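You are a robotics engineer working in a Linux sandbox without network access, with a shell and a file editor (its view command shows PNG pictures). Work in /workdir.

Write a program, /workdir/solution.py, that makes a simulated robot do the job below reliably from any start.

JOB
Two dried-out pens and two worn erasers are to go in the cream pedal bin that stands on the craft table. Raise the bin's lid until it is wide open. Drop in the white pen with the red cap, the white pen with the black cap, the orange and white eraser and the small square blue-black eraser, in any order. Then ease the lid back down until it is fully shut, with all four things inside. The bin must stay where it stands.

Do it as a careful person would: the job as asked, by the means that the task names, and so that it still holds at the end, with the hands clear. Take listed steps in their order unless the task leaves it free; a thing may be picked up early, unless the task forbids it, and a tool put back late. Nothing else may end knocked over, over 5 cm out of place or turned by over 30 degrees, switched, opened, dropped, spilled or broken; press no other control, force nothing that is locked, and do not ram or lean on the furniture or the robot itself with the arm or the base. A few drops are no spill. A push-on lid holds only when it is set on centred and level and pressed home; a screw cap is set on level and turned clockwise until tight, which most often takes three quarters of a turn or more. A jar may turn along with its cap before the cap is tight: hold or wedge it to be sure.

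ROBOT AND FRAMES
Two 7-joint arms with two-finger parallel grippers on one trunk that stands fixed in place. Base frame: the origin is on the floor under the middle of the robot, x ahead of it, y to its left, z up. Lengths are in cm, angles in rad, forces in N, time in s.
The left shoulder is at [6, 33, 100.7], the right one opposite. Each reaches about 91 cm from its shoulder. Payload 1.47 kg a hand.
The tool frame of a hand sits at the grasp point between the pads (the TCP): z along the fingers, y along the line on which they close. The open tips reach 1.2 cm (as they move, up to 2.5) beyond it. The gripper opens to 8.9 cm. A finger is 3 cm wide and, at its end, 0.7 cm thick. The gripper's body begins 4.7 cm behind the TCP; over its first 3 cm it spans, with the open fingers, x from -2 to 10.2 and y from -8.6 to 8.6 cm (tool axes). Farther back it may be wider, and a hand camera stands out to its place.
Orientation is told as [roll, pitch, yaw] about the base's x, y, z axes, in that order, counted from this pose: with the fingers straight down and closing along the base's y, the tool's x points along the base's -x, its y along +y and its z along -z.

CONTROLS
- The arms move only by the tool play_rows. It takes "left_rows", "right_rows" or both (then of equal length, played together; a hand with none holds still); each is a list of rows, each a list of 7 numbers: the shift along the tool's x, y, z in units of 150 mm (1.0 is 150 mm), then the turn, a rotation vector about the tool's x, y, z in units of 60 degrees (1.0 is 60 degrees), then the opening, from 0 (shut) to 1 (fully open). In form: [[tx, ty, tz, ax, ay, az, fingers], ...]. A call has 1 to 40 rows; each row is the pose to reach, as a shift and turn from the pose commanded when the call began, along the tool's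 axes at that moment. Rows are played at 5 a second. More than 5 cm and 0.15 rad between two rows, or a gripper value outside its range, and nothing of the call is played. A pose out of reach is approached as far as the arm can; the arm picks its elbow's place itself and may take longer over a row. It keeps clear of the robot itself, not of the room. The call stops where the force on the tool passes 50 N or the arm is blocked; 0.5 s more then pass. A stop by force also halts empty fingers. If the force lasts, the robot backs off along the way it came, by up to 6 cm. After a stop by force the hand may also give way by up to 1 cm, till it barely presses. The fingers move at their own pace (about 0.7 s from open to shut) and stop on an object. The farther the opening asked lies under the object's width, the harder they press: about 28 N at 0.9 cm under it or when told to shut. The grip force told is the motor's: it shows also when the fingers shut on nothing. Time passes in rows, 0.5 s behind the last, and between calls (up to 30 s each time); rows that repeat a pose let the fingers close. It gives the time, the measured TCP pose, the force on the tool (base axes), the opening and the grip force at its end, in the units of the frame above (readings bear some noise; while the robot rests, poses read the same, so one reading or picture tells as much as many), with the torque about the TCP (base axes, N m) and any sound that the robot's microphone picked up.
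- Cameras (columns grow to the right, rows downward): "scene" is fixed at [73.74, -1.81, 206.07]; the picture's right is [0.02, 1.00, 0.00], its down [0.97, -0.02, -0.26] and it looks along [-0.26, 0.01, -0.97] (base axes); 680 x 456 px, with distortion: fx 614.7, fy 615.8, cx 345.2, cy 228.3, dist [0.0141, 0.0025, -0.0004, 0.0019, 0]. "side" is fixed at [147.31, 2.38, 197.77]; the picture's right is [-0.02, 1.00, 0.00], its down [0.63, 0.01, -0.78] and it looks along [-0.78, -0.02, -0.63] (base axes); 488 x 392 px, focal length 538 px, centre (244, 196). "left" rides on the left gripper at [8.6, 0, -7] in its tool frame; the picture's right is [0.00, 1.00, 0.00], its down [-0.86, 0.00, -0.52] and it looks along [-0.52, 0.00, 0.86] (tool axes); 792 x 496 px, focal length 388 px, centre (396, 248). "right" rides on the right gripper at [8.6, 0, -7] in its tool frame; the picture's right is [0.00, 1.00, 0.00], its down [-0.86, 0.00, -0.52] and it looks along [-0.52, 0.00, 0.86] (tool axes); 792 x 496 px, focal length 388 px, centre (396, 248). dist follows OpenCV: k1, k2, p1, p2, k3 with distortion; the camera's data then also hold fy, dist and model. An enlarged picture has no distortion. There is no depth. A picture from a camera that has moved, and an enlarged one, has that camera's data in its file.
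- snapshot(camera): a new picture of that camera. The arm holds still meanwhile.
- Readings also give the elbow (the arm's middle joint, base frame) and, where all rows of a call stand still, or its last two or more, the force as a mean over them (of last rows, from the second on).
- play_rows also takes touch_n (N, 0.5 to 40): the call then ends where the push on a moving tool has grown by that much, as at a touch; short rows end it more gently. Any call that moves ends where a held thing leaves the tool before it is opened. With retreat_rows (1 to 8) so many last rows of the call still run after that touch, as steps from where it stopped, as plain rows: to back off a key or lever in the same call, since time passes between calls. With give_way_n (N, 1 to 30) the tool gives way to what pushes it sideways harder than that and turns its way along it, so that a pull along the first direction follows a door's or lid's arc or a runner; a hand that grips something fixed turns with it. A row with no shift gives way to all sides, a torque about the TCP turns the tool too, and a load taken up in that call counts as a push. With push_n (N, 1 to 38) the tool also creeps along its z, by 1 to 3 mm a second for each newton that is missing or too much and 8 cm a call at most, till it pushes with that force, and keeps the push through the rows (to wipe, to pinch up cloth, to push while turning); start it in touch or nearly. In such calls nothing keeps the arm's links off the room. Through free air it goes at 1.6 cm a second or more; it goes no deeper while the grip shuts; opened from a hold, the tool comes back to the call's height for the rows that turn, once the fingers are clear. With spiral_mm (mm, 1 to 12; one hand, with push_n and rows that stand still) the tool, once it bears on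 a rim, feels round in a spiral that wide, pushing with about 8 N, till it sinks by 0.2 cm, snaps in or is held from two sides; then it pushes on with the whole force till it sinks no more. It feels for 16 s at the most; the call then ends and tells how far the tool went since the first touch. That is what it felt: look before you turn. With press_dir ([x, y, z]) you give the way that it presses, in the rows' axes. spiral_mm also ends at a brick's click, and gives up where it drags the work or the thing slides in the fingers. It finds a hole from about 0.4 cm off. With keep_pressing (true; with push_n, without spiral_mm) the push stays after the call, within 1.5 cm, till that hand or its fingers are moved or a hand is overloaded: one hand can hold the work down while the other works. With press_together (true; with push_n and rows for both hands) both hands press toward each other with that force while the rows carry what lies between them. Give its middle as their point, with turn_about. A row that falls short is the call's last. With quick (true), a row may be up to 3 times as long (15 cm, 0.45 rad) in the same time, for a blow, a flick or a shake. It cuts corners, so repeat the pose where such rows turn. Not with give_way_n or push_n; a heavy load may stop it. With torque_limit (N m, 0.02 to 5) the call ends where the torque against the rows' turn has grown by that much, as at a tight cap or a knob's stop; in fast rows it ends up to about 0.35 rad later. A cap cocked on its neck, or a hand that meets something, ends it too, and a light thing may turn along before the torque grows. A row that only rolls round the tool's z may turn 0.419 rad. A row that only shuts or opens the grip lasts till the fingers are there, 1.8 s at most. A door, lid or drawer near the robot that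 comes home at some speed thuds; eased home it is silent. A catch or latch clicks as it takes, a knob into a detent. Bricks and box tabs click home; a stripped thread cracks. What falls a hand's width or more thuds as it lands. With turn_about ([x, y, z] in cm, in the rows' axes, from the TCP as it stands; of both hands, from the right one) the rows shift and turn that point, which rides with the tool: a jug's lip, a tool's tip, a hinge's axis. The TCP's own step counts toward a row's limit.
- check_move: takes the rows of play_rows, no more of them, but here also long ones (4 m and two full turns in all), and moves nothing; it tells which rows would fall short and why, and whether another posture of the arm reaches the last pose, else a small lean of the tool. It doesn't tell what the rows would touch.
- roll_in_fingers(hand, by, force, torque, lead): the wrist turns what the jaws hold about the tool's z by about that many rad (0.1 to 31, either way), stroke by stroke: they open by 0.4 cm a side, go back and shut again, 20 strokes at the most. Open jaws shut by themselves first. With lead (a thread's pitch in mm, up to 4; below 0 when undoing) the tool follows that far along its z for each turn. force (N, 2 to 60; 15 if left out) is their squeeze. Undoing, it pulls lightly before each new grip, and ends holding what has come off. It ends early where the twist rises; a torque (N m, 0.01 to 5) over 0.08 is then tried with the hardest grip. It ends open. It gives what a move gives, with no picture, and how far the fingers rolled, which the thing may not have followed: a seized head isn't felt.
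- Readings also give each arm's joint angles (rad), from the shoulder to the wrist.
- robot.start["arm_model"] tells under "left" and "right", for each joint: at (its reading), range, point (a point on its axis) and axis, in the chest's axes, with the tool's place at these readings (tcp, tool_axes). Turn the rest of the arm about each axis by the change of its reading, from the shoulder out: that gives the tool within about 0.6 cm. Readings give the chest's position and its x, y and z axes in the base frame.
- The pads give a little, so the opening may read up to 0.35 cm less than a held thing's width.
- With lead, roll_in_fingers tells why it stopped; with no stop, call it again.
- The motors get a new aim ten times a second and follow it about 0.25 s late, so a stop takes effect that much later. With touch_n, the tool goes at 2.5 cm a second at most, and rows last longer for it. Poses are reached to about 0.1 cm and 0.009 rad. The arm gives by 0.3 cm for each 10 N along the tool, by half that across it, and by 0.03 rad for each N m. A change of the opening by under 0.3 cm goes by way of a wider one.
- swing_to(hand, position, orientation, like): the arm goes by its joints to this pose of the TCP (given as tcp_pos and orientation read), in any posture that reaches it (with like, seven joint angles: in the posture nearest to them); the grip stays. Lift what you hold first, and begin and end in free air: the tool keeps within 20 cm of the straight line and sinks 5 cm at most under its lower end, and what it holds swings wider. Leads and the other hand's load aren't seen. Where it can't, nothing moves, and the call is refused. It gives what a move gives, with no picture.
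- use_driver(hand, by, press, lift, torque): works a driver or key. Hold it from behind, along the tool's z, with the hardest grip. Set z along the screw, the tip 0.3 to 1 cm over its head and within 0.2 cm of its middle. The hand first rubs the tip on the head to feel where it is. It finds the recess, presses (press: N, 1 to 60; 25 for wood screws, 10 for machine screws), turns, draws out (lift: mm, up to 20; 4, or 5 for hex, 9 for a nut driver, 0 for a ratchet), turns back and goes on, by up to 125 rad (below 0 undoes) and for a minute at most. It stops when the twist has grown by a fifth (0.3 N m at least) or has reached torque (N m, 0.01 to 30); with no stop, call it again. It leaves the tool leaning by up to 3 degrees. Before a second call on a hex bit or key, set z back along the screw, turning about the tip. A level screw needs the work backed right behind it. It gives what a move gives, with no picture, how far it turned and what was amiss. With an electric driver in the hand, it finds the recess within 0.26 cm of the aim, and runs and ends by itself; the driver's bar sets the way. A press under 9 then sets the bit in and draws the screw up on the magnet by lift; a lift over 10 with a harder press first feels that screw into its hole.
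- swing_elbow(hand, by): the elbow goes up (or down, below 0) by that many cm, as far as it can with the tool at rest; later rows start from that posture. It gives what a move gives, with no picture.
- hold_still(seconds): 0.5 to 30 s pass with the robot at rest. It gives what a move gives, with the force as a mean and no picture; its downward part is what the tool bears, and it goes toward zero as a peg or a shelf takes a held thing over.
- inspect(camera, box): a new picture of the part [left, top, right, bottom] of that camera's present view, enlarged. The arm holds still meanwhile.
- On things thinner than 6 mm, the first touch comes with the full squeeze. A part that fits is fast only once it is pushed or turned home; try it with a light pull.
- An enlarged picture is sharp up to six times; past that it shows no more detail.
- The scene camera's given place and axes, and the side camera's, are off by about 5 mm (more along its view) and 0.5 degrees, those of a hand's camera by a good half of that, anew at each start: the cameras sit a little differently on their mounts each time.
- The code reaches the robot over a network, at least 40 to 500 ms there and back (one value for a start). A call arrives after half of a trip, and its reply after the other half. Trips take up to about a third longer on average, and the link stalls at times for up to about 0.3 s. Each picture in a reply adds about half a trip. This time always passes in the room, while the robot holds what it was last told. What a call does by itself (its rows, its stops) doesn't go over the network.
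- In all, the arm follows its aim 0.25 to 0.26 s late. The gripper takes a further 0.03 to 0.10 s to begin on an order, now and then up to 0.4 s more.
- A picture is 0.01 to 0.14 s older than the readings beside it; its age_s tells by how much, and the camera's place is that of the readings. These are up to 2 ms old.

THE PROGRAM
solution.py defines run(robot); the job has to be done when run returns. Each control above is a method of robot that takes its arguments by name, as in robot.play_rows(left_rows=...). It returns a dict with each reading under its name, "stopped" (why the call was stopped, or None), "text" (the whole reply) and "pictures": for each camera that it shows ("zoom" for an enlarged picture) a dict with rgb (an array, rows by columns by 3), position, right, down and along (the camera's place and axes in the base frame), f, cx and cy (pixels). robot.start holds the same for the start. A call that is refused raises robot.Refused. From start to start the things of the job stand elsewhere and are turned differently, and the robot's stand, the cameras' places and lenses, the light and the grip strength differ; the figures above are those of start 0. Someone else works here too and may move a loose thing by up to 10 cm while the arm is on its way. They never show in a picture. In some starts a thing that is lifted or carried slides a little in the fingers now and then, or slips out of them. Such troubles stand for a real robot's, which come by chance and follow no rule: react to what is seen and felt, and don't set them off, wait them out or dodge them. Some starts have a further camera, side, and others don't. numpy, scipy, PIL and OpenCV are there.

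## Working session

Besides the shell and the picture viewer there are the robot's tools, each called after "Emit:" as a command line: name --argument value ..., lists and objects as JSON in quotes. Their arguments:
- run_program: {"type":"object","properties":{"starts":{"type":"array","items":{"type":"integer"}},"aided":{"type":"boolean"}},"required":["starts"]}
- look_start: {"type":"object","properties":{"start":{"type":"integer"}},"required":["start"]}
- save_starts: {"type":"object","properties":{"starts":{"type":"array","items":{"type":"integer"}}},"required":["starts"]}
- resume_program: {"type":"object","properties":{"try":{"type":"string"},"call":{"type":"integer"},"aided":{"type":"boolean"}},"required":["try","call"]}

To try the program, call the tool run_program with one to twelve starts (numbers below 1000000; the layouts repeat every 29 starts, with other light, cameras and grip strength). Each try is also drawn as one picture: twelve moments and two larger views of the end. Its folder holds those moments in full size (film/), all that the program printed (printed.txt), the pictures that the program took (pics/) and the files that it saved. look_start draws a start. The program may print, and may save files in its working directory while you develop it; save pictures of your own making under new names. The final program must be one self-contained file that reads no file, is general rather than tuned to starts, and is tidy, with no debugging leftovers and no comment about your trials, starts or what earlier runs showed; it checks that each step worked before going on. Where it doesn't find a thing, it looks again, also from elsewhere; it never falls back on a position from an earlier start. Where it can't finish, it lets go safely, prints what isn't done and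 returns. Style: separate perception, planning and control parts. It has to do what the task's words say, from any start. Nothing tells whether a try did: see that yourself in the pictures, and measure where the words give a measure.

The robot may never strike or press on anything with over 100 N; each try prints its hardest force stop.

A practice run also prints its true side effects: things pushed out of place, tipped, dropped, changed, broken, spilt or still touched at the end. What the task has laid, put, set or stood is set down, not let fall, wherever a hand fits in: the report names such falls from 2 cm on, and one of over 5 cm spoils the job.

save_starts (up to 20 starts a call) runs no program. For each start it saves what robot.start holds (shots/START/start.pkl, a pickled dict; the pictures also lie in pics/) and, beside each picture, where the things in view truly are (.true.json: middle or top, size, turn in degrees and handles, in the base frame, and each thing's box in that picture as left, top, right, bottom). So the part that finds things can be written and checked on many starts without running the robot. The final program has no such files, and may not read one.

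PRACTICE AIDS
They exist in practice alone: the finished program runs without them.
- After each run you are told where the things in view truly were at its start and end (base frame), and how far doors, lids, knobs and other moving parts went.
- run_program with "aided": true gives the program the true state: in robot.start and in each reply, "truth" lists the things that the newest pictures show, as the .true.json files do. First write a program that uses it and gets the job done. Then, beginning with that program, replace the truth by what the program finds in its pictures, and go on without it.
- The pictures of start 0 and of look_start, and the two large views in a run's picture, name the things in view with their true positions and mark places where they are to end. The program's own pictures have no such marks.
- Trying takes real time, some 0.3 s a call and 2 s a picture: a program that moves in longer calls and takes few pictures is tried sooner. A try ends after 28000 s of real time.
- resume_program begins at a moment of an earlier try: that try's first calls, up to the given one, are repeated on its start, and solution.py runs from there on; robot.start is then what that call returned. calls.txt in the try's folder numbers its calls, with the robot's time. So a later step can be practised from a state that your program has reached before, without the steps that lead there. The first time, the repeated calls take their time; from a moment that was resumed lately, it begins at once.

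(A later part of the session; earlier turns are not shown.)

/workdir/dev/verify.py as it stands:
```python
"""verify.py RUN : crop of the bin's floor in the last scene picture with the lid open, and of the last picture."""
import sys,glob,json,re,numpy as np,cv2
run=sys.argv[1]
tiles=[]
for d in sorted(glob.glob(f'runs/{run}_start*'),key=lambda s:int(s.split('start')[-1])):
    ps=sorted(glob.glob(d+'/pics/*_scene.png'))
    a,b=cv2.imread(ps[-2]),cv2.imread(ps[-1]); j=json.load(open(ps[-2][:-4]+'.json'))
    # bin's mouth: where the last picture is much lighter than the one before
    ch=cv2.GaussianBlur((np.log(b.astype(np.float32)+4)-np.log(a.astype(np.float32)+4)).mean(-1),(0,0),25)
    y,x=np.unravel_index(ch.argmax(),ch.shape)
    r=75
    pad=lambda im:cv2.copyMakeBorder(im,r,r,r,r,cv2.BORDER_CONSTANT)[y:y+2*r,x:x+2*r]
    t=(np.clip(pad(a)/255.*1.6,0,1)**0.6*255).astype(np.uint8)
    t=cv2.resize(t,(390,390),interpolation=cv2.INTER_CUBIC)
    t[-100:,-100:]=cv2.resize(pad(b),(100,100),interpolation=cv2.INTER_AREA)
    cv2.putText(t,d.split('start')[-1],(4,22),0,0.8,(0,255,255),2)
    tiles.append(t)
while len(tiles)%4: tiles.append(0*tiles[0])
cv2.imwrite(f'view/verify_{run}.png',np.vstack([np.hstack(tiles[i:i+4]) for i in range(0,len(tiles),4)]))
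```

Emit:
run_program --starts '[126,127,128,129,130,131,132,133,134,135,136,137]'

```text
start 126: the program ran to its end; ended at 497 s after 203 calls; force stops 0; side effects: none; picture: runs/041_start126/film.png
truly, at the start (base frame, cm): pedal bin lid middle [49.8, -10.3, 112.3], turned to -0.0 degrees (shut 0.0, open 94.0); eraser middle [43.4, 10.4, 76.6], turned -7.0 degrees; pedal bin middle [49.8, -10.4, 93.2], turned -165.0 degrees; navy eraser block middle [28.5, -36.4, 76.6], turned -156.0 degrees; black fine liner middle [32.1, -24.7, 76.6], turned 0.0 degrees; red fine liner middle [31.0, 26.4, 76.6], turned 0.0 degrees
truly, at the end (base frame, cm): pedal bin lid middle [49.8, -10.3, 112.3], turned to -0.0 degrees (shut 0.0, open 94.0); eraser middle [50.5, -7.6, 79.5], turned -87.0 degrees; pedal bin middle [49.8, -10.4, 93.2], turned -165.0 degrees; navy eraser block middle [44.1, -7.8, 79.0], turned 82.0 degrees; black fine liner middle [58.0, -7.1, 79.0], turned -156.0 degrees; red fine liner middle [50.1, -10.8, 79.0], turned 84.0 degrees
truly, parts that move: pedal bin lid turns from 0 (shut) to 94 (open) degrees: -0 at the start, -0 to 94 on the way, -0 at the end; pedal turns from 0 (shut) to 6 (open) degrees: -0 at the start, -0 to -0 on the way, -0 at the end; stamping platform lid turns from 0 (shut) to 115 (open) degrees: -0.2 at the start, -0.2 to -0.2 on the way, -0.2 at the end; stamp cleaner pump slides from 0 (shut) to 6 (open) mm: -0 at the start, -0 to -0 on the way, -0 at the end
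The pen with the red cap has slipped out of the fingers.
The pen with the red cap has slipped out of the fingers.
Done: all four things are in the bin and its lid is shut.

start 127: the program ran to its end; ended at 338 s after 129 calls; force stops 0; side effects: none; picture: runs/041_start127/film.png
truly, at the start (base frame, cm): pedal bin lid middle [55.8, -14.5, 112.3], turned to -0.0 degrees (shut 0.0, open 94.0); eraser middle [46.2, 7.7, 76.6], turned 75.0 degrees; pedal bin middle [55.8, -14.4, 93.2], turned 9.0 degrees; navy eraser block middle [46.5, -45.1, 76.6], turned -165.0 degrees; black fine liner middle [37.1, -29.7, 76.6], turned 0.0 degrees; red fine liner middle [36.0, 21.4, 76.6], turned 0.0 degrees
truly, at the end (base frame, cm): pedal bin lid middle [55.8, -14.5, 112.3], turned to -0.0 degrees (shut 0.0, open 94.0); eraser middle [58.2, -15.5, 79.5], turned 42.0 degrees; pedal bin middle [55.8, -14.4, 93.2], turned 9.0 degrees; navy eraser block middle [55.2, -12.7, 79.6], turned -47.0 degrees; black fine liner middle [50.4, -7.9, 79.0], turned 124.0 degrees; red fine liner middle [52.8, -14.4, 79.0], turned -18.0 degrees
truly, parts that move: pedal bin lid turns from 0 (shut) to 94 (open) degrees: -0 at the start, -0 to 94 on the way, -0 at the end; pedal turns from 0 (shut) to 6 (open) degrees: -0 at the start, -0 to -0 on the way, -0 at the end; heat tool switch slides from 0 (shut) to 8 (open) mm: 0 at the start, 0 to 0 on the way, 0 at the end; stamping platform lid turns from 0 (shut) to 115 (open) degrees: -0.2 at the start, -0.2 to -0.2 on the way, -0.2 at the end; stamp cleaner pump slides from 0 (shut) to 6 (open) mm: -0 at the start, -0 to -0 on the way, -0 at the end
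Done: all four things are in the bin and its lid is shut.

start 128: the program ran to its end; ended at 357 s after 143 calls; force stops 0; side effects: none; picture: runs/041_start128/film.png
truly, at the start (base frame, cm): pedal bin lid middle [54.4, -2.1, 112.3], turned to -0.0 degrees (shut 0.0, open 94.0); eraser middle [46.6, 25.5, 76.6], turned -134.0 degrees; pedal bin middle [54.4, -2.0, 93.2], turned -12.0 degrees; navy eraser block middle [43.1, -38.1, 76.6], turned 33.0 degrees; black fine liner middle [37.1, -29.7, 76.6], turned 0.0 degrees; red fine liner middle [36.0, 21.4, 76.6], turned 0.0 degrees
truly, at the end (base frame, cm): pedal bin lid middle [54.4, -2.1, 112.3], turned to -0.0 degrees (shut 0.0, open 94.0); eraser middle [51.0, -3.2, 79.7], turned 114.0 degrees; pedal bin middle [54.4, -2.0, 93.2], turned -12.0 degrees; navy eraser block middle [54.2, -1.7, 79.6], turned 90.0 degrees
truly, parts that move: pedal bin lid turns from 0 (shut) to 94 (open) degrees: -0 at the start, -0 to 94 on the way, -0 at the end; pedal turns from 0 (shut) to 6 (open) degrees: -0 at the start, -0 to -0 on the way, -0 at the end; heat tool switch slides from 0 (shut) to 8 (open) mm: 0 at the start, 0 to 0 on the way, 0 at the end; stamp cleaner pump slides from 0 (shut) to 6 (open) mm: -0 at the start, -0 to -0 on the way, -0 at the end; stamping platform lid turns from 0 (shut) to 115 (open) degrees: -0.2 at the start, -0.2 to -0.2 on the way, -0.2 at the end
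Done: all four things are in the bin and its lid is shut.

start 129: the program ran to its end; ended at 341 s after 139 calls; force stops 0; side effects: none; picture: runs/041_start129/film.png
truly, at the start (base frame, cm): pedal bin lid middle [49.8, -0.9, 112.3], turned to -0.0 degrees (shut 0.0, open 94.0); eraser middle [43.7, 31.2, 76.6], turned -63.0 degrees; pedal bin middle [49.8, -1.0, 93.2], turned -173.0 degrees; navy eraser block middle [35.5, -36.4, 76.6], turned 89.0 degrees; black fine liner middle [32.1, -24.7, 76.6], turned 0.0 degrees; red fine liner middle [31.0, 26.4, 76.6], turned 0.0 degrees
truly, at the end (base frame, cm): pedal bin lid middle [49.8, -0.9, 112.3], turned to -0.0 degrees (shut 0.0, open 94.0); eraser middle [50.6, 0.6, 79.0], turned -124.0 degrees; pedal bin middle [49.8, -1.0, 93.2], turned -173.0 degrees; navy eraser block middle [48.6, 1.5, 79.6], turned 61.0 degrees; black fine liner middle [46.5, 1.9, 79.0], turned -26.0 degrees; red fine liner middle [51.8, -2.3, 79.0], turned -34.0 degrees
truly, parts that move: pedal bin lid turns from 0 (shut) to 94 (open) degrees: -0 at the start, -0 to 94 on the way, -0 at the end; pedal turns from 0 (shut) to 6 (open) degrees: -0 at the start, -0 to -0 on the way, -0 at the end; heat tool switch slides from 0 (shut) to 8 (open) mm: 0 at the start, 0 to 0 on the way, 0 at the end; stamp cleaner pump slides from 0 (shut) to 6 (open) mm: -0 at the start, -0 to -0 on the way, -0 at the end
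Done: all four things are in the bin and its lid is shut.

start 130: the program ran to its end; ended at 378 s after 180 calls; force stops 0; side effects: none; picture: runs/041_start130/film.png
truly, at the start (base frame, cm): pedal bin lid middle [59.2, -6.4, 112.3], turned to -0.0 degrees (shut 0.0, open 94.0); eraser middle [40.4, 21.8, 76.6], turned 9.0 degrees; pedal bin middle [59.1, -6.4, 93.2], turned 95.0 degrees; navy eraser block middle [60.2, -31.8, 76.6], turned 90.0 degrees; black fine liner middle [42.1, -19.7, 76.6], turned 0.0 degrees; red fine liner middle [41.0, 31.4, 76.6], turned 0.0 degrees
truly, at the end (base frame, cm): pedal bin lid middle [59.2, -6.4, 112.3], turned to -0.0 degrees (shut 0.0, open 94.0); eraser middle [66.8, -10.3, 79.0], turned 53.0 degrees; pedal bin middle [59.1, -6.4, 93.2], turned 95.0 degrees; navy eraser block middle [67.7, -5.1, 79.8], turned 39.0 degrees; black fine liner middle [55.3, -8.0, 79.0], turned -3.0 degrees; red fine liner middle [54.1, -7.1, 79.0], turned -3.0 degrees
truly, parts that move: pedal bin lid turns from 0 (shut) to 94 (open) degrees: -0 at the start, -0 to 94 on the way, -0 at the end; pedal turns from 0 (shut) to 6 (open) degrees: -0 at the start, -0 to -0 on the way, -0 at the end; stamping platform lid turns from 0 (shut) to 115 (open) degrees: -0.2 at the start, -0.2 to -0.2 on the way, -0.2 at the end; heat tool switch slides from 0 (shut) to 8 (open) mm: 0 at the start, 0 to 0 on the way, 0 at the end; stamp cleaner pump slides from 0 (shut) to 6 (open) mm: -0 at the start, -0 to -0 on the way, -0 at the end; seal press lever turns from 24 (shut) to 0 (open) degrees: 24 at the start, 24 to 24 on the way, 24 at the end; tag punch lever turns from 24 (shut) to 0 (open) degrees: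 24 at the start, 24 to 24 on the way, 24 at the end
Done: all four things are in the bin and its lid is shut.

start 131: the program ran to its end; ended at 395 s after 170 calls; force stops 0; side effects: none; picture: runs/041_start131/film.png
truly, at the start (base frame, cm): pedal bin lid middle [58.8, 2.4, 112.3], turned to -0.0 degrees (shut 0.0, open 94.0); eraser middle [40.7, 22.2, 76.6], turned -1.0 degrees; pedal bin middle [58.7, 2.4, 93.2], turned 83.0 degrees; navy eraser block middle [51.0, -23.7, 76.6], turned 94.0 degrees; black fine liner middle [42.1, -19.7, 76.6], turned 0.0 degrees; red fine liner middle [41.0, 31.4, 76.6], turned 0.0 degrees
truly, at the end (base frame, cm): pedal bin lid middle [58.9, 2.4, 112.3], turned to -0.0 degrees (shut 0.0, open 94.0); eraser middle [59.7, -5.5, 79.0], turned 112.0 degrees; pedal bin middle [58.8, 2.4, 93.2], turned 83.0 degrees; navy eraser block middle [61.0, 1.7, 79.0], turned -169.0 degrees
truly, parts that move: pedal bin lid turns from 0 (shut) to 94 (open) degrees: -0 at the start, -0 to 94 on the way, -0 at the end; pedal turns from 0 (shut) to 6 (open) degrees: -0 at the start, -0 to -0 on the way, -0 at the end; stamping platform lid turns from 0 (shut) to 115 (open) degrees: -0.2 at the start, -0.2 to -0.2 on the way, -0.2 at the end; heat tool switch slides from 0 (shut) to 8 (open) mm: 0 at the start, 0 to 0 on the way, 0 at the end; stamp cleaner pump slides from 0 (shut) to 6 (open) mm: -0 at the start, -0 to -0 on the way, -0 at the end
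The blue-black eraser has slipped out of the fingers.
Done: all four things are in the bin and its lid is shut.

start 132: the program ran to its end; ended at 409 s after 162 calls; force stops 0; side effects: none; picture: runs/041_start132/film.png
truly, at the start (base frame, cm): pedal bin lid middle [64.9, -5.0, 112.3], turned to -0.0 degrees (shut 0.0, open 94.0); eraser middle [46.6, 8.8, 76.6], turned 153.0 degrees; pedal bin middle [65.0, -5.0, 93.2], turned -90.0 degrees; navy eraser block middle [45.0, -13.6, 76.6], turned -72.0 degrees; black fine liner middle [47.1, -24.7, 76.6], turned 0.0 degrees; red fine liner middle [46.0, 26.4, 76.6], turned 0.0 degrees
truly, at the end (base frame, cm): pedal bin lid middle [64.9, -5.0, 112.3], turned to -0.0 degrees (shut 0.0, open 94.0); eraser middle [62.2, -1.0, 79.0], turned 59.0 degrees; pedal bin middle [65.0, -5.0, 93.2], turned -90.0 degrees; navy eraser block middle [63.7, -5.0, 79.5], turned 50.0 degrees; black fine liner middle [66.8, -4.8, 79.0], turned -47.0 degrees; red fine liner middle [72.0, 0.3, 79.0], turned 35.0 degrees
truly, parts that move: pedal bin lid turns from 0 (shut) to 94 (open) degrees: -0 at the start, -0 to 94 on the way, -0 at the end; pedal turns from 0 (shut) to 6 (open) degrees: -0 at the start, -0 to -0 on the way, -0 at the end
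The pen with the red cap has slipped out of the fingers.
Done: all four things are in the bin and its lid is shut.

start 133: the program ran to its end; ended at 398 s after 155 calls; force stops 0; side effects: none; picture: runs/041_start133/film.png
truly, at the start (base frame, cm): pedal bin lid middle [59.9, -30.0, 112.3], turned to -0.0 degrees (shut 0.0, open 94.0); eraser middle [63.5, -13.4, 76.6], turned 17.0 degrees; pedal bin middle [60.0, -30.0, 93.2], turned -90.0 degrees; navy eraser block middle [47.1, -51.5, 76.6], turned 123.0 degrees; black fine liner middle [42.1, -49.7, 76.6], turned 0.0 degrees; red fine liner middle [41.0, 1.4, 76.6], turned 0.0 degrees; pedal middle [45.0, -30.0, 79.9], turned to -0.0 degrees (shut 0.0, open 6.0)
truly, at the end (base frame, cm): pedal bin lid middle [59.9, -30.0, 112.3], turned to -0.0 degrees (shut 0.0, open 94.0); eraser middle [64.4, -32.0, 79.0], turned -175.0 degrees; pedal bin middle [60.0, -30.0, 93.2], turned -90.0 degrees; navy eraser block middle [59.1, -29.9, 79.0], turned 22.0 degrees; red fine liner middle [58.9, -27.6, 79.0], turned 95.0 degrees
truly, parts that move: pedal bin lid turns from 0 (shut) to 94 (open) degrees: -0 at the start, -0 to 94 on the way, -0 at the end; pedal turns from 0 (shut) to 6 (open) degrees: -0 at the start, -0 to -0 on the way, -0 at the end; heat tool switch slides from 0 (shut) to 8 (open) mm: 0 at the start, 0 to 0 on the way, 0 at the end; stamp cleaner pump slides from 0 (shut) to 6 (open) mm: -0 at the start, -0 to -0 on the way, -0 at the end
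Done: all four things are in the bin and its lid is shut.

start 134: the program ran to its end; ended at 379 s after 151 calls; force stops 0; side effects: none; picture: runs/041_start134/film.png
truly, at the start (base frame, cm): pedal bin lid middle [48.4, -0.9, 112.3], turned to -0.0 degrees (shut 0.0, open 94.0); eraser middle [47.6, 40.0, 76.6], turned -116.0 degrees; pedal bin middle [48.4, -0.8, 93.2], turned -8.0 degrees; navy eraser block middle [41.8, -42.5, 76.6], turned 84.0 degrees; black fine liner middle [37.1, -24.7, 76.6], turned 0.0 degrees; red fine liner middle [36.0, 26.4, 76.6], turned 0.0 degrees
truly, at the end (base frame, cm): pedal bin lid middle [48.4, -0.9, 112.3], turned to -0.0 degrees (shut 0.0, open 94.0); eraser middle [47.6, -2.4, 79.0], turned -124.0 degrees; pedal bin middle [48.4, -0.8, 93.2], turned -8.0 degrees
truly, parts that move: pedal bin lid turns from 0 (shut) to 94 (open) degrees: -0 at the start, -0 to 94 on the way, -0 at the end; pedal turns from 0 (shut) to 6 (open) degrees: -0 at the start, -0 to -0 on the way, -0 at the end; stamping platform lid turns from 0 (shut) to 115 (open) degrees: -0.2 at the start, -0.2 to -0.2 on the way, -0.2 at the end; heat tool switch slides from 0 (shut) to 8 (open) mm: 0 at the start, 0 to 0 on the way, 0 at the end; stamp cleaner pump slides from 0 (shut) to 6 (open) mm: -0 at the start, -0 to -0 on the way, -0 at the end
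The blue-black eraser has slipped out of the fingers.
Done: all four things are in the bin and its lid is shut.

start 135: the program ran to its end; ended at 367 s after 148 calls; force stops 0; side effects: none; picture: runs/041_start135/film.png
truly, at the start (base frame, cm): pedal bin lid middle [58.3, 7.2, 112.3], turned to -0.0 degrees (shut 0.0, open 94.0); eraser middle [67.9, 23.6, 76.6], turned 175.0 degrees; pedal bin middle [58.3, 7.1, 93.2], turned 178.0 degrees; navy eraser block middle [65.8, -30.3, 76.6], turned 62.0 degrees; black fine liner middle [57.1, -14.7, 76.6], turned 0.0 degrees; red fine liner middle [56.0, 36.4, 76.6], turned 0.0 degrees
truly, at the end (base frame, cm): pedal bin lid middle [58.3, 7.2, 112.3], turned to -0.0 degrees (shut 0.0, open 94.0); eraser middle [61.1, 11.4, 79.0], turned 115.0 degrees; pedal bin middle [58.3, 7.1, 93.2], turned 178.0 degrees; navy eraser block middle [59.7, 5.3, 79.0], turned 9.0 degrees; black fine liner middle [62.2, 2.2, 79.0], turned 161.0 degrees; red fine liner middle [52.7, 5.9, 79.0], turned 14.0 degrees
truly, parts that move: pedal bin lid turns from 0 (shut) to 94 (open) degrees: -0 at the start, -0 to 94 on the way, -0 at the end; pedal turns from 0 (shut) to 6 (open) degrees: -0 at the start, -0 to -0 on the way, -0 at the end; stamping platform lid turns from 0 (shut) to 115 (open) degrees: -0.2 at the start, -0.2 to -0.2 on the way, -0.2 at the end; heat tool switch slides from 0 (shut) to 8 (open) mm: 0 at the start, 0 to 0 on the way, 0 at the end; stamp cleaner pump slides from 0 (shut) to 6 (open) mm: -0 at the start, -0 to -0 on the way, -0 at the end; seal press lever turns from 24 (shut) to 0 (open) degrees: 24 at the start, 24 to 24 on the way, 24 at the end
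Done: all four things are in the bin and its lid is shut.

start 136: the program ran to its end; ended at 363 s after 146 calls; force stops 0; side effects: none; picture: runs/041_start136/film.png
truly, at the start (base frame, cm): pedal bin lid middle [62.1, 10.1, 112.3], turned to -0.0 degrees (shut 0.0, open 94.0); eraser middle [41.5, 20.5, 76.6], turned -135.0 degrees; pedal bin middle [62.0, 10.1, 93.2], turned 105.0 degrees; navy eraser block middle [46.2, -24.2, 76.6], turned 108.0 degrees; black fine liner middle [47.1, -14.7, 76.6], turned 0.0 degrees; red fine liner middle [46.0, 36.4, 76.6], turned 0.0 degrees
truly, at the end (base frame, cm): pedal bin lid middle [62.1, 10.1, 112.3], turned to -0.0 degrees (shut 0.0, open 94.0); eraser middle [60.6, 10.7, 79.0], turned -113.0 degrees; pedal bin middle [62.0, 10.1, 93.2], turned 105.0 degrees; navy eraser block middle [64.1, 11.5, 79.6], turned 91.0 degrees; black fine liner middle [61.8, 3.2, 79.0], turned -108.0 degrees; red fine liner middle [70.4, 8.5, 79.0], turned -9.0 degrees
truly, parts that move: pedal bin lid turns from 0 (shut) to 94 (open) degrees: -0 at the start, -0 to 94 on the way, -0 at the end; pedal turns from 0 (shut) to 6 (open) degrees: -0 at the start, -0 to -0 on the way, -0 at the end
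Done: all four things are in the bin and its lid is shut.

start 137: the program ran to its end; ended at 473 s after 183 calls; force stops 0; side effects: none; picture: runs/041_start137/film.png
truly, at the start (base frame, cm): pedal bin lid middle [52.9, 5.8, 112.3], turned to -0.0 degrees (shut 0.0, open 94.0); eraser middle [45.8, 41.6, 76.6], turned 58.0 degrees; pedal bin middle [52.9, 5.7, 93.2], turned -173.0 degrees; navy eraser block middle [43.7, -23.3, 76.6], turned 13.0 degrees; black fine liner middle [37.1, -19.7, 76.6], turned 0.0 degrees; red fine liner middle [36.0, 31.4, 76.6], turned 0.0 degrees
truly, at the end (base frame, cm): pedal bin lid middle [52.9, 5.8, 112.3], turned to -0.0 degrees (shut 0.0, open 94.0); pedal bin middle [52.9, 5.7, 93.2], turned -173.0 degrees; navy eraser block middle [52.1, 6.1, 80.1], turned 63.0 degrees
truly, parts that move: pedal bin lid turns from 0 (shut) to 94 (open) degrees: -0 at the start, -0 to 94 on the way, -0 at the end; pedal turns from 0 (shut) to 6 (open) degrees: -0 at the start, -0 to -0 on the way, -0 at the end; heat tool switch slides from 0 (shut) to 8 (open) mm: 0 at the start, 0 to 0 on the way, 0 at the end; stamp cleaner pump slides from 0 (shut) to 6 (open) mm: -0 at the start, -0 to -0 on the way, -0 at the end; stamping platform lid turns from 0 (shut) to 115 (open) degrees: -0.2 at the start, -0.2 to -0.2 on the way, -0.2 at the end
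The blue-black eraser has slipped out of the fingers.
Done: all four things are in the bin and its lid is shut.
```

```bash
cd /workdir; python dev/verify.py 041; for s in 126 131 132 134 137; do echo $s; ls runs/041_start$s/pics | grep png | sed 's/.png//' | tr '\n' ' '; echo; done
```

```text
126
000_left 000_right 000_scene 000_side 012_left 016_left 059_scene 060_side 061_scene 062_scene 067_right 070_right 083_scene 084_side 085_scene 092_left 097_left 099_left 107_left 110_left 126_scene 127_side 128_scene 134_left 136_left 150_scene 154_left 156_left 169_scene 175_right 178_right 192_scene 196_right 198_right 214_scene 240_scene 
131
000_left 000_right 000_scene 000_side 014_right 031_left 061_scene 062_side 063_scene 064_scene 068_left 071_left 095_scene 100_right 102_right 117_scene 121_left 124_left 146_scene 150_right 152_right 160_scene 161_side 162_scene 166_right 169_right 183_scene 204_scene 
132
000_left 000_right 000_scene 000_side 006_left 014_right 048_scene 049_side 050_scene 051_scene 056_left 059_left 072_scene 073_side 074_scene 080_left 083_left 100_scene 106_right 108_right 121_scene 124_right 127_right 142_scene 148_left 151_left 167_scene 196_scene 
134
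000_left 000_right 000_scene 000_side 006_right 010_right 047_scene 048_side 049_scene 050_scene 056_left 059_left 079_scene 084_right 086_right 100_scene 103_left 106_left 123_scene 127_right 130_right 139_scene 140_side 141_scene 144_right 147_right 160_scene 183_scene 
137
000_left 000_right 000_scene 000_side 012_left 014_left 055_scene 056_side 057_scene 058_scene 063_left 066_left 088_scene 094_left 096_left 114_scene 117_left 120_left 136_scene 140_right 143_right 154_scene 155_side 156_scene 160_left 163_left 172_side 173_scene 179_left 182_left 195_scene 220_scene 
```

View /workdir/view/verify_041.png

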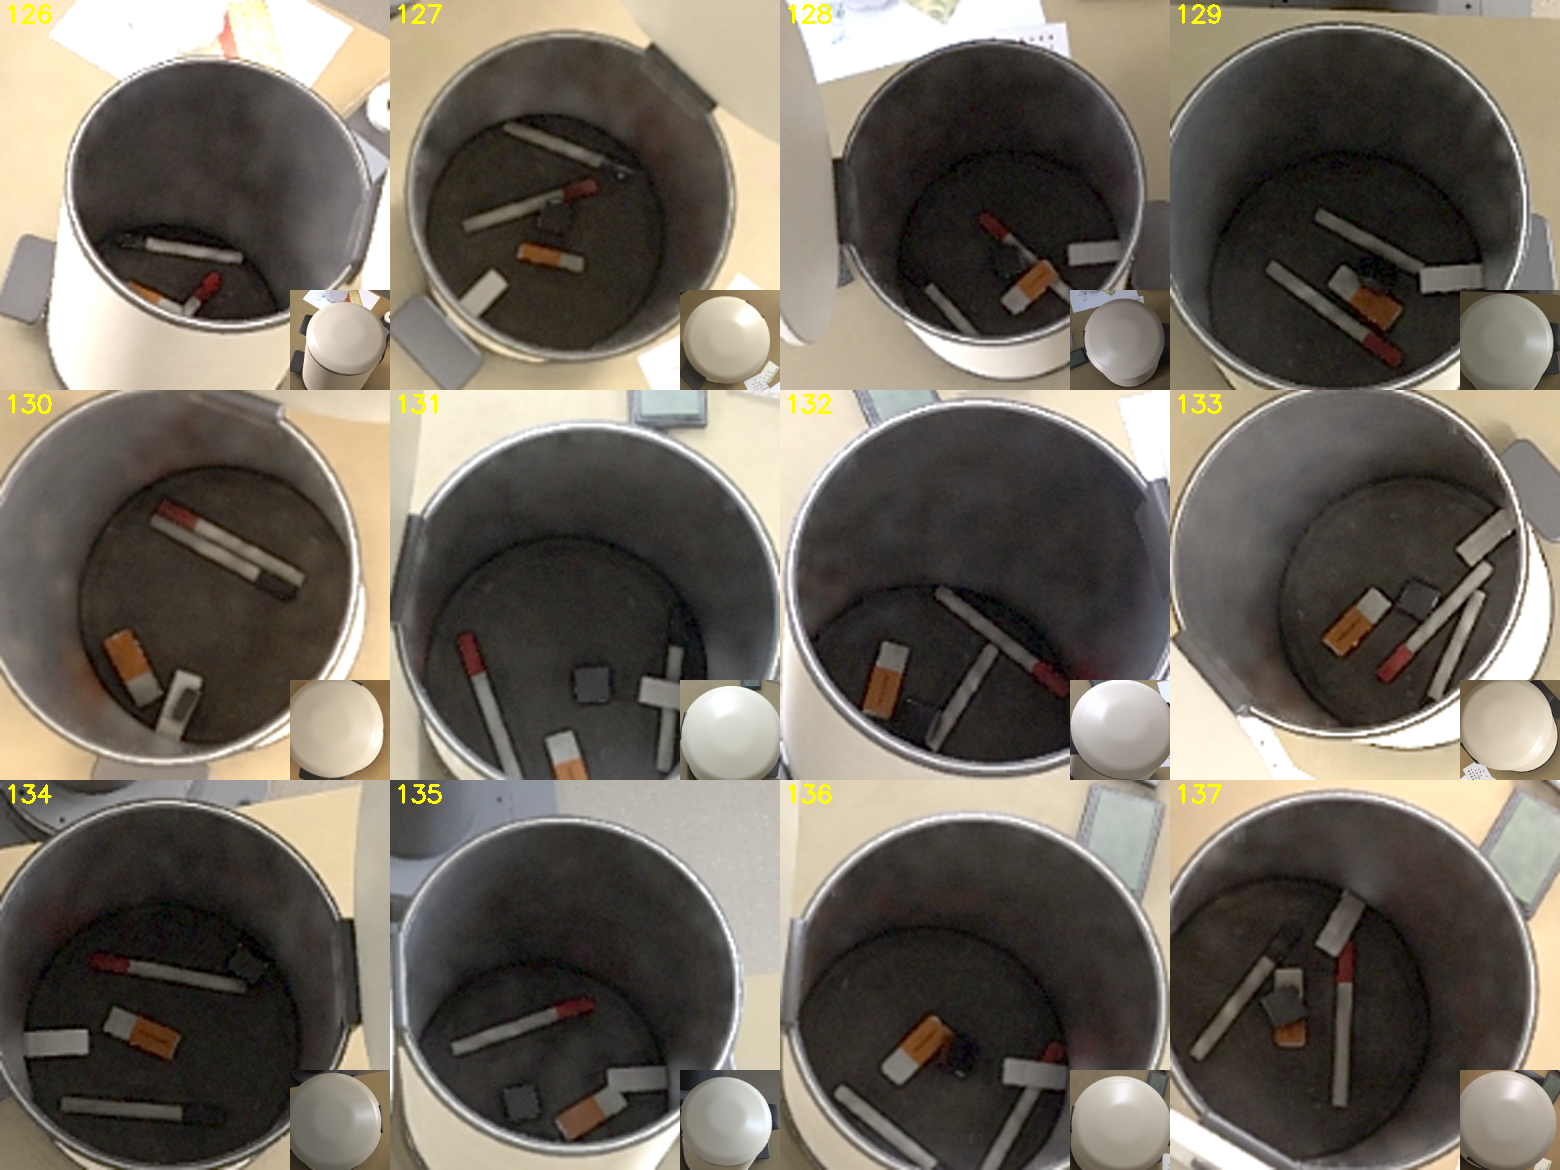

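Emit:
run_program --starts '[138,139,140,141,142,143,144,145,146,147,148,149]'

```text
start 138: the program ran to its end; ended at 1904 s after 847 calls; force stops 0; side effects: navy eraser on the floor; picture: runs/042_start138/film.png
truly, at the start (base frame, cm): pedal bin lid middle [43.6, 4.9, 112.3], turned to -0.0 degrees (shut 0.0, open 94.0); eraser middle [43.7, 28.8, 76.6], turned -151.0 degrees; pedal bin middle [43.6, 4.8, 93.2], turned 178.0 degrees; navy eraser block middle [49.7, -33.6, 76.6], turned -78.0 degrees; black fine liner middle [37.1, -19.7, 76.6], turned 0.0 degrees; red fine liner middle [36.0, 31.4, 76.6], turned 0.0 degrees
truly, at the end (base frame, cm): pedal bin lid middle [43.6, 4.9, 112.3], turned to -0.0 degrees (shut 0.0, open 94.0); pedal bin middle [43.6, 4.8, 93.2], turned 178.0 degrees
truly, parts that move: pedal bin lid turns from 0 (shut) to 94 (open) degrees: -0 at the start, -0 to 94 on the way, -0 at the end; pedal turns from 0 (shut) to 6 (open) degrees: -0 at the start, -0 to -0 on the way, -0 at the end; heat tool switch slides from 0 (shut) to 8 (open) mm: 0 at the start, 0 to 0 on the way, 0 at the end; stamp cleaner pump slides from 0 (shut) to 6 (open) mm: -0 at the start, -0 to -0 on the way, -0 at the end; seal press lever turns from 24 (shut) to 0 (open) degrees: 24 at the start, 24 to 24 on the way, 24 at the end; tag punch lever turns from 24 (shut) to 0 (open) degrees: 24 at the start, 24 to 24 on the way, 24 at the end; stamping platform lid turns from 0 (shut) to 115 (open) degrees: -0.2 at the start, -0.2 to -0.2 on the way, -0.2 at the end; embossing machine crank turns from 0 (shut) to 360 (open) degrees: 0 at the start, 0 to 0 on the way, 0 at the end
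The blue-black eraser has slipped out of the fingers.
The blue-black eraser has slipped out of the fingers.
The blue-black eraser has slipped out of the fingers.
Not done: the blue-black eraser is not in the bin.

start 139: the program ran to its end; ended at 398 s after 163 calls; force stops 0; side effects: none; picture: runs/042_start139/film.png
truly, at the start (base frame, cm): pedal bin lid middle [52.9, -1.3, 112.3], turned to -0.0 degrees (shut 0.0, open 94.0); eraser middle [46.9, 16.5, 76.6], turned 110.0 degrees; pedal bin middle [52.9, -1.2, 93.2], turned -2.0 degrees; navy eraser block middle [36.7, -37.0, 76.6], turned -71.0 degrees; black fine liner middle [37.1, -24.7, 76.6], turned 0.0 degrees; red fine liner middle [36.0, 26.4, 76.6], turned 0.0 degrees
truly, at the end (base frame, cm): pedal bin lid middle [52.9, -1.3, 112.3], turned to -0.0 degrees (shut 0.0, open 94.0); eraser middle [54.6, -2.1, 79.0], turned 168.0 degrees; pedal bin middle [52.9, -1.2, 93.2], turned -2.0 degrees; navy eraser block middle [53.0, -2.3, 80.1], turned -164.0 degrees
truly, parts that move: pedal bin lid turns from 0 (shut) to 94 (open) degrees: -0 at the start, -0 to 94 on the way, -0 at the end; pedal turns from 0 (shut) to 6 (open) degrees: -0 at the start, -0 to -0 on the way, -0 at the end; stamping platform lid turns from 0 (shut) to 115 (open) degrees: -0.2 at the start, -0.2 to -0.2 on the way, -0.2 at the end; heat tool switch slides from 0 (shut) to 8 (open) mm: 0 at the start, 0 to 0 on the way, 0 at the end; stamp cleaner pump slides from 0 (shut) to 6 (open) mm: -0 at the start, -0 to -0 on the way, -0 at the end
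Done: all four things are in the bin and its lid is shut.

start 140: the program ran to its end; ended at 360 s after 152 calls; force stops 0; side effects: none; picture: runs/042_start140/film.png
truly, at the start (base frame, cm): pedal bin lid middle [45.8, 5.9, 112.3], turned to -0.0 degrees (shut 0.0, open 94.0); eraser middle [45.4, 42.7, 76.6], turned 13.0 degrees; pedal bin middle [45.8, 5.8, 93.2], turned -161.0 degrees; navy eraser block middle [45.5, -35.2, 76.6], turned -143.0 degrees; black fine liner middle [37.1, -19.7, 76.6], turned 0.0 degrees; red fine liner middle [36.0, 31.4, 76.6], turned 0.0 degrees
truly, at the end (base frame, cm): pedal bin lid middle [45.8, 5.9, 112.3], turned to -0.0 degrees (shut 0.0, open 94.0); eraser middle [53.4, 9.5, 80.3], turned 3.0 degrees; pedal bin middle [45.8, 5.8, 93.2], turned -161.0 degrees; navy eraser block middle [49.3, 5.1, 79.0], turned 61.0 degrees; black fine liner middle [52.1, 3.5, 79.0], turned 9.0 degrees; red fine liner middle [41.3, 3.7, 79.0], turned 45.0 degrees
truly, parts that move: pedal bin lid turns from 0 (shut) to 94 (open) degrees: -0 at the start, -0 to 94 on the way, -0 at the end; pedal turns from 0 (shut) to 6 (open) degrees: -0 at the start, -0 to -0 on the way, -0 at the end; heat tool switch slides from 0 (shut) to 8 (open) mm: 0 at the start, 0 to 0 on the way, 0 at the end; stamp cleaner pump slides from 0 (shut) to 6 (open) mm: -0 at the start, -0 to -0 on the way, -0 at the end; stamping platform lid turns from 0 (shut) to 115 (open) degrees: -0.2 at the start, -0.2 to -0.2 on the way, -0.2 at the end; seal press lever turns from 24 (shut) to 0 (open) degrees: 24 at the start, 24 to 24 on the way, 24 at the end
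Done: all four things are in the bin and its lid is shut.

start 141: the program ran to its end; ended at 372 s after 139 calls; force stops 0; side effects: none; picture: runs/042_start141/film.png
truly, at the start (base frame, cm): pedal bin lid middle [56.8, -11.9, 112.3], turned to -0.0 degrees (shut 0.0, open 94.0); eraser middle [60.6, 29.9, 76.6], turned -30.0 degrees; pedal bin middle [56.8, -11.8, 93.2], turned 3.0 degrees; navy eraser block middle [68.5, -35.5, 76.6], turned 39.0 degrees; black fine liner middle [47.1, -34.7, 76.6], turned 0.0 degrees; red fine liner middle [46.0, 16.4, 76.6], turned 0.0 degrees
truly, at the end (base frame, cm): pedal bin lid middle [56.8, -11.9, 112.3], turned to -0.0 degrees (shut 0.0, open 94.0); eraser middle [59.3, -17.0, 79.0], turned -152.0 degrees; pedal bin middle [56.8, -11.8, 93.2], turned 3.0 degrees; navy eraser block middle [52.0, -17.5, 79.0], turned -75.0 degrees
truly, parts that move: pedal bin lid turns from 0 (shut) to 94 (open) degrees: -0 at the start, -0 to 94 on the way, -0 at the end; pedal turns from 0 (shut) to 6 (open) degrees: -0 at the start, -0 to -0 on the way, -0 at the end; stamping platform lid turns from 0 (shut) to 115 (open) degrees: -0.2 at the start, -0.2 to -0.2 on the way, -0.2 at the end; heat tool switch slides from 0 (shut) to 8 (open) mm: 0 at the start, 0 to 0 on the way, 0 at the end; stamp cleaner pump slides from 0 (shut) to 6 (open) mm: -0 at the start, -0 to -0 on the way, -0 at the end
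Done: all four things are in the bin and its lid is shut.

start 142: the program ran to its end; ended at 358 s after 164 calls; force stops 0; side effects: none; picture: runs/042_start142/film.png
truly, at the start (base frame, cm): pedal bin lid middle [67.1, -1.0, 112.3], turned to -0.0 degrees (shut 0.0, open 94.0); eraser middle [44.2, 11.0, 76.6], turned -80.0 degrees; pedal bin middle [67.0, -1.0, 93.2], turned 93.0 degrees; navy eraser block middle [57.6, -27.4, 76.6], turned -130.0 degrees; black fine liner middle [47.1, -24.7, 76.6], turned 0.0 degrees; red fine liner middle [46.0, 26.4, 76.6], turned 0.0 degrees
truly, at the end (base frame, cm): pedal bin lid middle [67.1, -1.0, 112.3], turned to -0.0 degrees (shut 0.0, open 94.0); eraser middle [69.1, -1.6, 79.0], turned -119.0 degrees; pedal bin middle [67.0, -1.0, 93.2], turned 93.0 degrees; navy eraser block middle [62.5, 6.6, 79.0], turned 172.0 degrees; black fine liner middle [61.5, 1.3, 79.0], turned -44.0 degrees; red fine liner middle [67.3, -6.5, 79.0], turned -115.0 degrees
truly, parts that move: pedal bin lid turns from 0 (shut) to 94 (open) degrees: -0 at the start, -0 to 94 on the way, -0 at the end; pedal turns from 0 (shut) to 6 (open) degrees: -0 at the start, -0 to -0 on the way, -0 at the end; stamping platform lid turns from 0 (shut) to 115 (open) degrees: -0.2 at the start, -0.2 to -0.2 on the way, -0.2 at the end; heat tool switch slides from 0 (shut) to 8 (open) mm: 0 at the start, 0 to 0 on the way, 0 at the end; stamp cleaner pump slides from 0 (shut) to 6 (open) mm: -0 at the start, -0 to -0 on the way, -0 at the end
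Done: all four things are in the bin and its lid is shut.

start 143: the program ran to its end; ended at 351 s after 136 calls; force stops 0; side effects: none; picture: runs/042_start143/film.png
truly, at the start (base frame, cm): pedal bin lid middle [58.9, 2.7, 112.3], turned to -0.0 degrees (shut 0.0, open 94.0); eraser middle [50.6, 28.5, 76.6], turned -15.0 degrees; pedal bin middle [58.9, 2.8, 93.2], turned -3.0 degrees; navy eraser block middle [36.6, -7.1, 76.6], turned -4.0 degrees; black fine liner middle [42.1, -19.7, 76.6], turned 0.0 degrees; red fine liner middle [41.0, 31.4, 76.6], turned 0.0 degrees
truly, at the end (base frame, cm): pedal bin lid middle [58.9, 2.7, 112.3], turned to -0.0 degrees (shut 0.0, open 94.0); eraser middle [55.7, 4.6, 79.0], turned -29.0 degrees; pedal bin middle [58.9, 2.8, 93.2], turned -4.0 degrees; navy eraser block middle [57.6, 4.6, 80.1], turned 119.0 degrees; black fine liner middle [61.6, 1.6, 79.7], turned 149.0 degrees; red fine liner middle [58.8, -2.3, 79.0], turned -93.0 degrees
truly, parts that move: pedal bin lid turns from 0 (shut) to 94 (open) degrees: -0 at the start, -0 to 94 on the way, -0 at the end; pedal turns from 0 (shut) to 6 (open) degrees: -0 at the start, -0 to -0 on the way, -0 at the end; stamping platform lid turns from 0 (shut) to 115 (open) degrees: -0.2 at the start, -0.2 to -0.2 on the way, -0.2 at the end; heat tool switch slides from 0 (shut) to 8 (open) mm: 0 at the start, 0 to 0 on the way, 0 at the end
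The pen with the red cap has slipped out of the fingers.
Done: all four things are in the bin and its lid is shut.

start 144: the program ran to its end; ended at 351 s after 147 calls; force stops 0; side effects: none; picture: runs/042_start144/film.png
truly, at the start (base frame, cm): pedal bin lid middle [63.0, 4.6, 112.3], turned to -0.0 degrees (shut 0.0, open 94.0); eraser middle [57.7, 24.3, 76.6], turned 65.0 degrees; pedal bin middle [62.9, 4.6, 93.2], turned 76.0 degrees; navy eraser block middle [62.2, -33.1, 76.6], turned 55.0 degrees; black fine liner middle [52.1, -19.7, 76.6], turned 0.0 degrees; red fine liner middle [51.0, 31.4, 76.6], turned 0.0 degrees
truly, at the end (base frame, cm): pedal bin lid middle [63.0, 4.6, 112.3], turned to -0.0 degrees (shut 0.0, open 94.0); eraser middle [69.1, 3.3, 79.0], turned 77.0 degrees; pedal bin middle [62.9, 4.6, 93.2], turned 76.0 degrees; navy eraser block middle [67.3, 10.7, 79.0], turned 67.0 degrees; red fine liner middle [60.8, 2.5, 79.0], turned 173.0 degrees
truly, parts that move: pedal bin lid turns from 0 (shut) to 94 (open) degrees: -0 at the start, -0 to 94 on the way, -0 at the end; pedal turns from 0 (shut) to 6 (open) degrees: -0 at the start, -0 to -0 on the way, -0 at the end; stamp cleaner pump slides from 0 (shut) to 6 (open) mm: -0 at the start, -0 to -0 on the way, -0 at the end; heat tool switch slides from 0 (shut) to 8 (open) mm: 0 at the start, 0 to 0 on the way, 0 at the end; seal press lever turns from 24 (shut) to 0 (open) degrees: 24 at the start, 24 to 24 on the way, 24 at the end
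Done: all four things are in the bin and its lid is shut.

start 145: the program ran to its end; ended at 390 s after 177 calls; force stops 0; side effects: none; picture: runs/042_start145/film.png
truly, at the start (base frame, cm): pedal bin lid middle [58.8, -0.7, 112.3], turned to -0.0 degrees (shut 0.0, open 94.0); eraser middle [51.3, 19.9, 76.6], turned -24.0 degrees; pedal bin middle [58.7, -0.7, 93.2], turned 103.0 degrees; navy eraser block middle [56.0, -28.4, 76.6], turned 63.0 degrees; black fine liner middle [47.1, -24.7, 76.6], turned 0.0 degrees; red fine liner middle [46.0, 26.4, 76.6], turned 0.0 degrees
truly, at the end (base frame, cm): pedal bin lid middle [58.8, -0.7, 112.3], turned to -0.0 degrees (shut 0.0, open 94.0); eraser middle [59.4, -0.4, 79.7], turned -126.0 degrees; pedal bin middle [58.7, -0.7, 93.2], turned 103.0 degrees; navy eraser block middle [57.7, 1.5, 79.0], turned 141.0 degrees; black fine liner middle [66.2, -0.9, 79.0], turned 4.0 degrees; red fine liner middle [61.3, -0.7, 79.0], turned -161.0 degrees
truly, parts that move: pedal bin lid turns from 0 (shut) to 94 (open) degrees: -0 at the start, -0 to 94 on the way, -0 at the end; pedal turns from 0 (shut) to 6 (open) degrees: -0 at the start, -0 to -0 on the way, -0 at the end; heat tool switch slides from 0 (shut) to 8 (open) mm: 0 at the start, 0 to 0 on the way, 0 at the end; stamp cleaner pump slides from 0 (shut) to 6 (open) mm: -0 at the start, -0 to -0 on the way, -0 at the end
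Done: all four things are in the bin and its lid is shut.

start 146: the program ran to its end; ended at 363 s after 164 calls; force stops 0; side effects: none; picture: runs/042_start146/film.png
truly, at the start (base frame, cm): pedal bin lid middle [58.9, -10.8, 112.3], turned to -0.0 degrees (shut 0.0, open 94.0); eraser middle [45.5, 26.2, 76.6], turned 66.0 degrees; pedal bin middle [58.8, -10.8, 93.2], turned 87.0 degrees; navy eraser block middle [36.6, -27.6, 76.6], turned 168.0 degrees; black fine liner middle [42.1, -39.7, 76.6], turned 0.0 degrees; red fine liner middle [41.0, 11.4, 76.6], turned 0.0 degrees
truly, at the end (base frame, cm): pedal bin lid middle [58.9, -10.8, 112.3], turned to -0.0 degrees (shut 0.0, open 94.0); eraser middle [63.5, -11.3, 79.0], turned -81.0 degrees; pedal bin middle [58.8, -10.8, 93.2], turned 87.0 degrees; navy eraser block middle [59.5, -9.8, 79.6], turned 133.0 degrees; black fine liner middle [66.3, -10.2, 79.0], turned 4.0 degrees; red fine liner middle [60.9, -12.3, 79.0], turned -5.0 degrees
truly, parts that move: pedal bin lid turns from 0 (shut) to 94 (open) degrees: -0 at the start, -0 to 94 on the way, -0 at the end; pedal turns from 0 (shut) to 6 (open) degrees: -0 at the start, -0 to -0 on the way, -0 at the end; heat tool switch slides from 0 (shut) to 8 (open) mm: 0 at the start, 0 to 0 on the way, 0 at the end; stamp cleaner pump slides from 0 (shut) to 6 (open) mm: -0 at the start, -0 to -0 on the way, -0 at the end; stamping platform lid turns from 0 (shut) to 115 (open) degrees: -0.2 at the start, -0.2 to -0.2 on the way, -0.2 at the end
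Done: all four things are in the bin and its lid is shut.

start 147: the program ran to its end; ended at 345 s after 161 calls; force stops 0; side effects: none; picture: runs/042_start147/film.png
truly, at the start (base frame, cm): pedal bin lid middle [57.8, 1.2, 112.3], turned to -0.0 degrees (shut 0.0, open 94.0); eraser middle [59.1, 32.6, 76.6], turned 172.0 degrees; pedal bin middle [57.7, 1.2, 93.2], turned 88.0 degrees; navy eraser block middle [54.7, -32.6, 76.6], turned 27.0 degrees; black fine liner middle [47.1, -24.7, 76.6], turned 0.0 degrees; red fine liner middle [46.0, 26.4, 76.6], turned 0.0 degrees
truly, at the end (base frame, cm): pedal bin lid middle [57.8, 1.2, 112.3], turned to -0.0 degrees (shut 0.0, open 94.0); eraser middle [57.8, 0.3, 79.0], turned -85.0 degrees; pedal bin middle [57.7, 1.2, 93.2], turned 88.0 degrees; navy eraser block middle [59.0, 5.1, 79.0], turned -4.0 degrees; black fine liner middle [53.2, 1.7, 79.0], turned 18.0 degrees; red fine liner middle [60.5, -1.3, 79.0], turned 161.0 degrees
truly, parts that move: pedal bin lid turns from 0 (shut) to 94 (open) degrees: -0 at the start, -0 to 94 on the way, -0 at the end; pedal turns from 0 (shut) to 6 (open) degrees: -0 at the start, -0 to -0 on the way, -0 at the end; heat tool switch slides from 0 (shut) to 8 (open) mm: 0 at the start, 0 to 0 on the way, 0 at the end; stamp cleaner pump slides from 0 (shut) to 6 (open) mm: -0 at the start, -0 to -0 on the way, -0 at the end; stamping platform lid turns from 0 (shut) to 115 (open) degrees: -0.2 at the start, -0.2 to -0.2 on the way, -0.2 at the end
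Done: all four things are in the bin and its lid is shut.

start 148: the program ran to its end; ended at 347 s after 131 calls; force stops 0; side effects: none; picture: runs/042_start148/film.png
truly, at the start (base frame, cm): pedal bin lid middle [53.7, 4.9, 112.3], turned to -0.0 degrees (shut 0.0, open 94.0); eraser middle [44.4, 42.0, 76.6], turned 177.0 degrees; pedal bin middle [53.8, 4.9, 93.2], turned -85.0 degrees; navy eraser block middle [45.9, -31.1, 76.6], turned 143.0 degrees; black fine liner middle [37.1, -19.7, 76.6], turned 0.0 degrees; red fine liner middle [36.0, 31.4, 76.6], turned 0.0 degrees
truly, at the end (base frame, cm): pedal bin lid middle [53.7, 4.9, 112.3], turned to -0.0 degrees (shut 0.0, open 94.0); eraser middle [52.1, 1.2, 79.0], turned 104.0 degrees; pedal bin middle [53.8, 4.9, 93.2], turned -85.0 degrees; navy eraser block middle [52.9, 5.3, 79.6], turned 140.0 degrees; black fine liner middle [49.6, -1.5, 79.0], turned -121.0 degrees; red fine liner middle [56.4, 6.1, 79.0], turned 44.0 degrees
truly, parts that move: pedal bin lid turns from 0 (shut) to 94 (open) degrees: -0 at the start, -0 to 94 on the way, -0 at the end; pedal turns from 0 (shut) to 6 (open) degrees: -0 at the start, -0 to -0 on the way, -0 at the end; heat tool switch slides from 0 (shut) to 8 (open) mm: 0 at the start, 0 to 0 on the way, 0 at the end; stamping platform lid turns from 0 (shut) to 115 (open) degrees: -0.2 at the start, -0.2 to -0.2 on the way, -0.2 at the end
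Done: all four things are in the bin and its lid is shut.

start 149: the program ran to its end; ended at 365 s after 134 calls; force stops 0; side effects: none; picture: runs/042_start149/film.png
truly, at the start (base frame, cm): pedal bin lid middle [51.1, -0.5, 112.3], turned to -0.0 degrees (shut 0.0, open 94.0); eraser middle [41.4, 34.3, 76.6], turned 127.0 degrees; pedal bin middle [51.1, -0.4, 93.2], turned 0.0 degrees; navy eraser block middle [42.6, -19.9, 76.6], turned -39.0 degrees; black fine liner middle [32.1, -24.7, 76.6], turned 0.0 degrees; red fine liner middle [31.0, 26.4, 76.6], turned 0.0 degrees
truly, at the end (base frame, cm): pedal bin lid middle [51.1, -0.5, 112.3], turned to -0.0 degrees (shut 0.0, open 94.0); eraser middle [52.1, -0.7, 79.0], turned -151.0 degrees; pedal bin middle [51.1, -0.4, 93.2], turned 0.0 degrees; navy eraser block middle [51.5, -0.7, 80.1], turned 85.0 degrees; black fine liner middle [51.4, 2.9, 79.0], turned 133.0 degrees
truly, parts that move: pedal bin lid turns from 0 (shut) to 94 (open) degrees: -0 at the start, -0 to 94 on the way, -0 at the end; pedal turns from 0 (shut) to 6 (open) degrees: -0 at the start, -0 to -0 on the way, -0 at the end; stamping platform lid turns from 0 (shut) to 115 (open) degrees: -0.2 at the start, -0.2 to -0.2 on the way, -0.2 at the end; heat tool switch slides from 0 (shut) to 8 (open) mm: 0 at the start, 0 to 0 on the way, 0 at the end; stamp cleaner pump slides from 0 (shut) to 6 (open) mm: -0 at the start, -0 to -0 on the way, -0 at the end
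Done: all four things are in the bin and its lid is shut.
```

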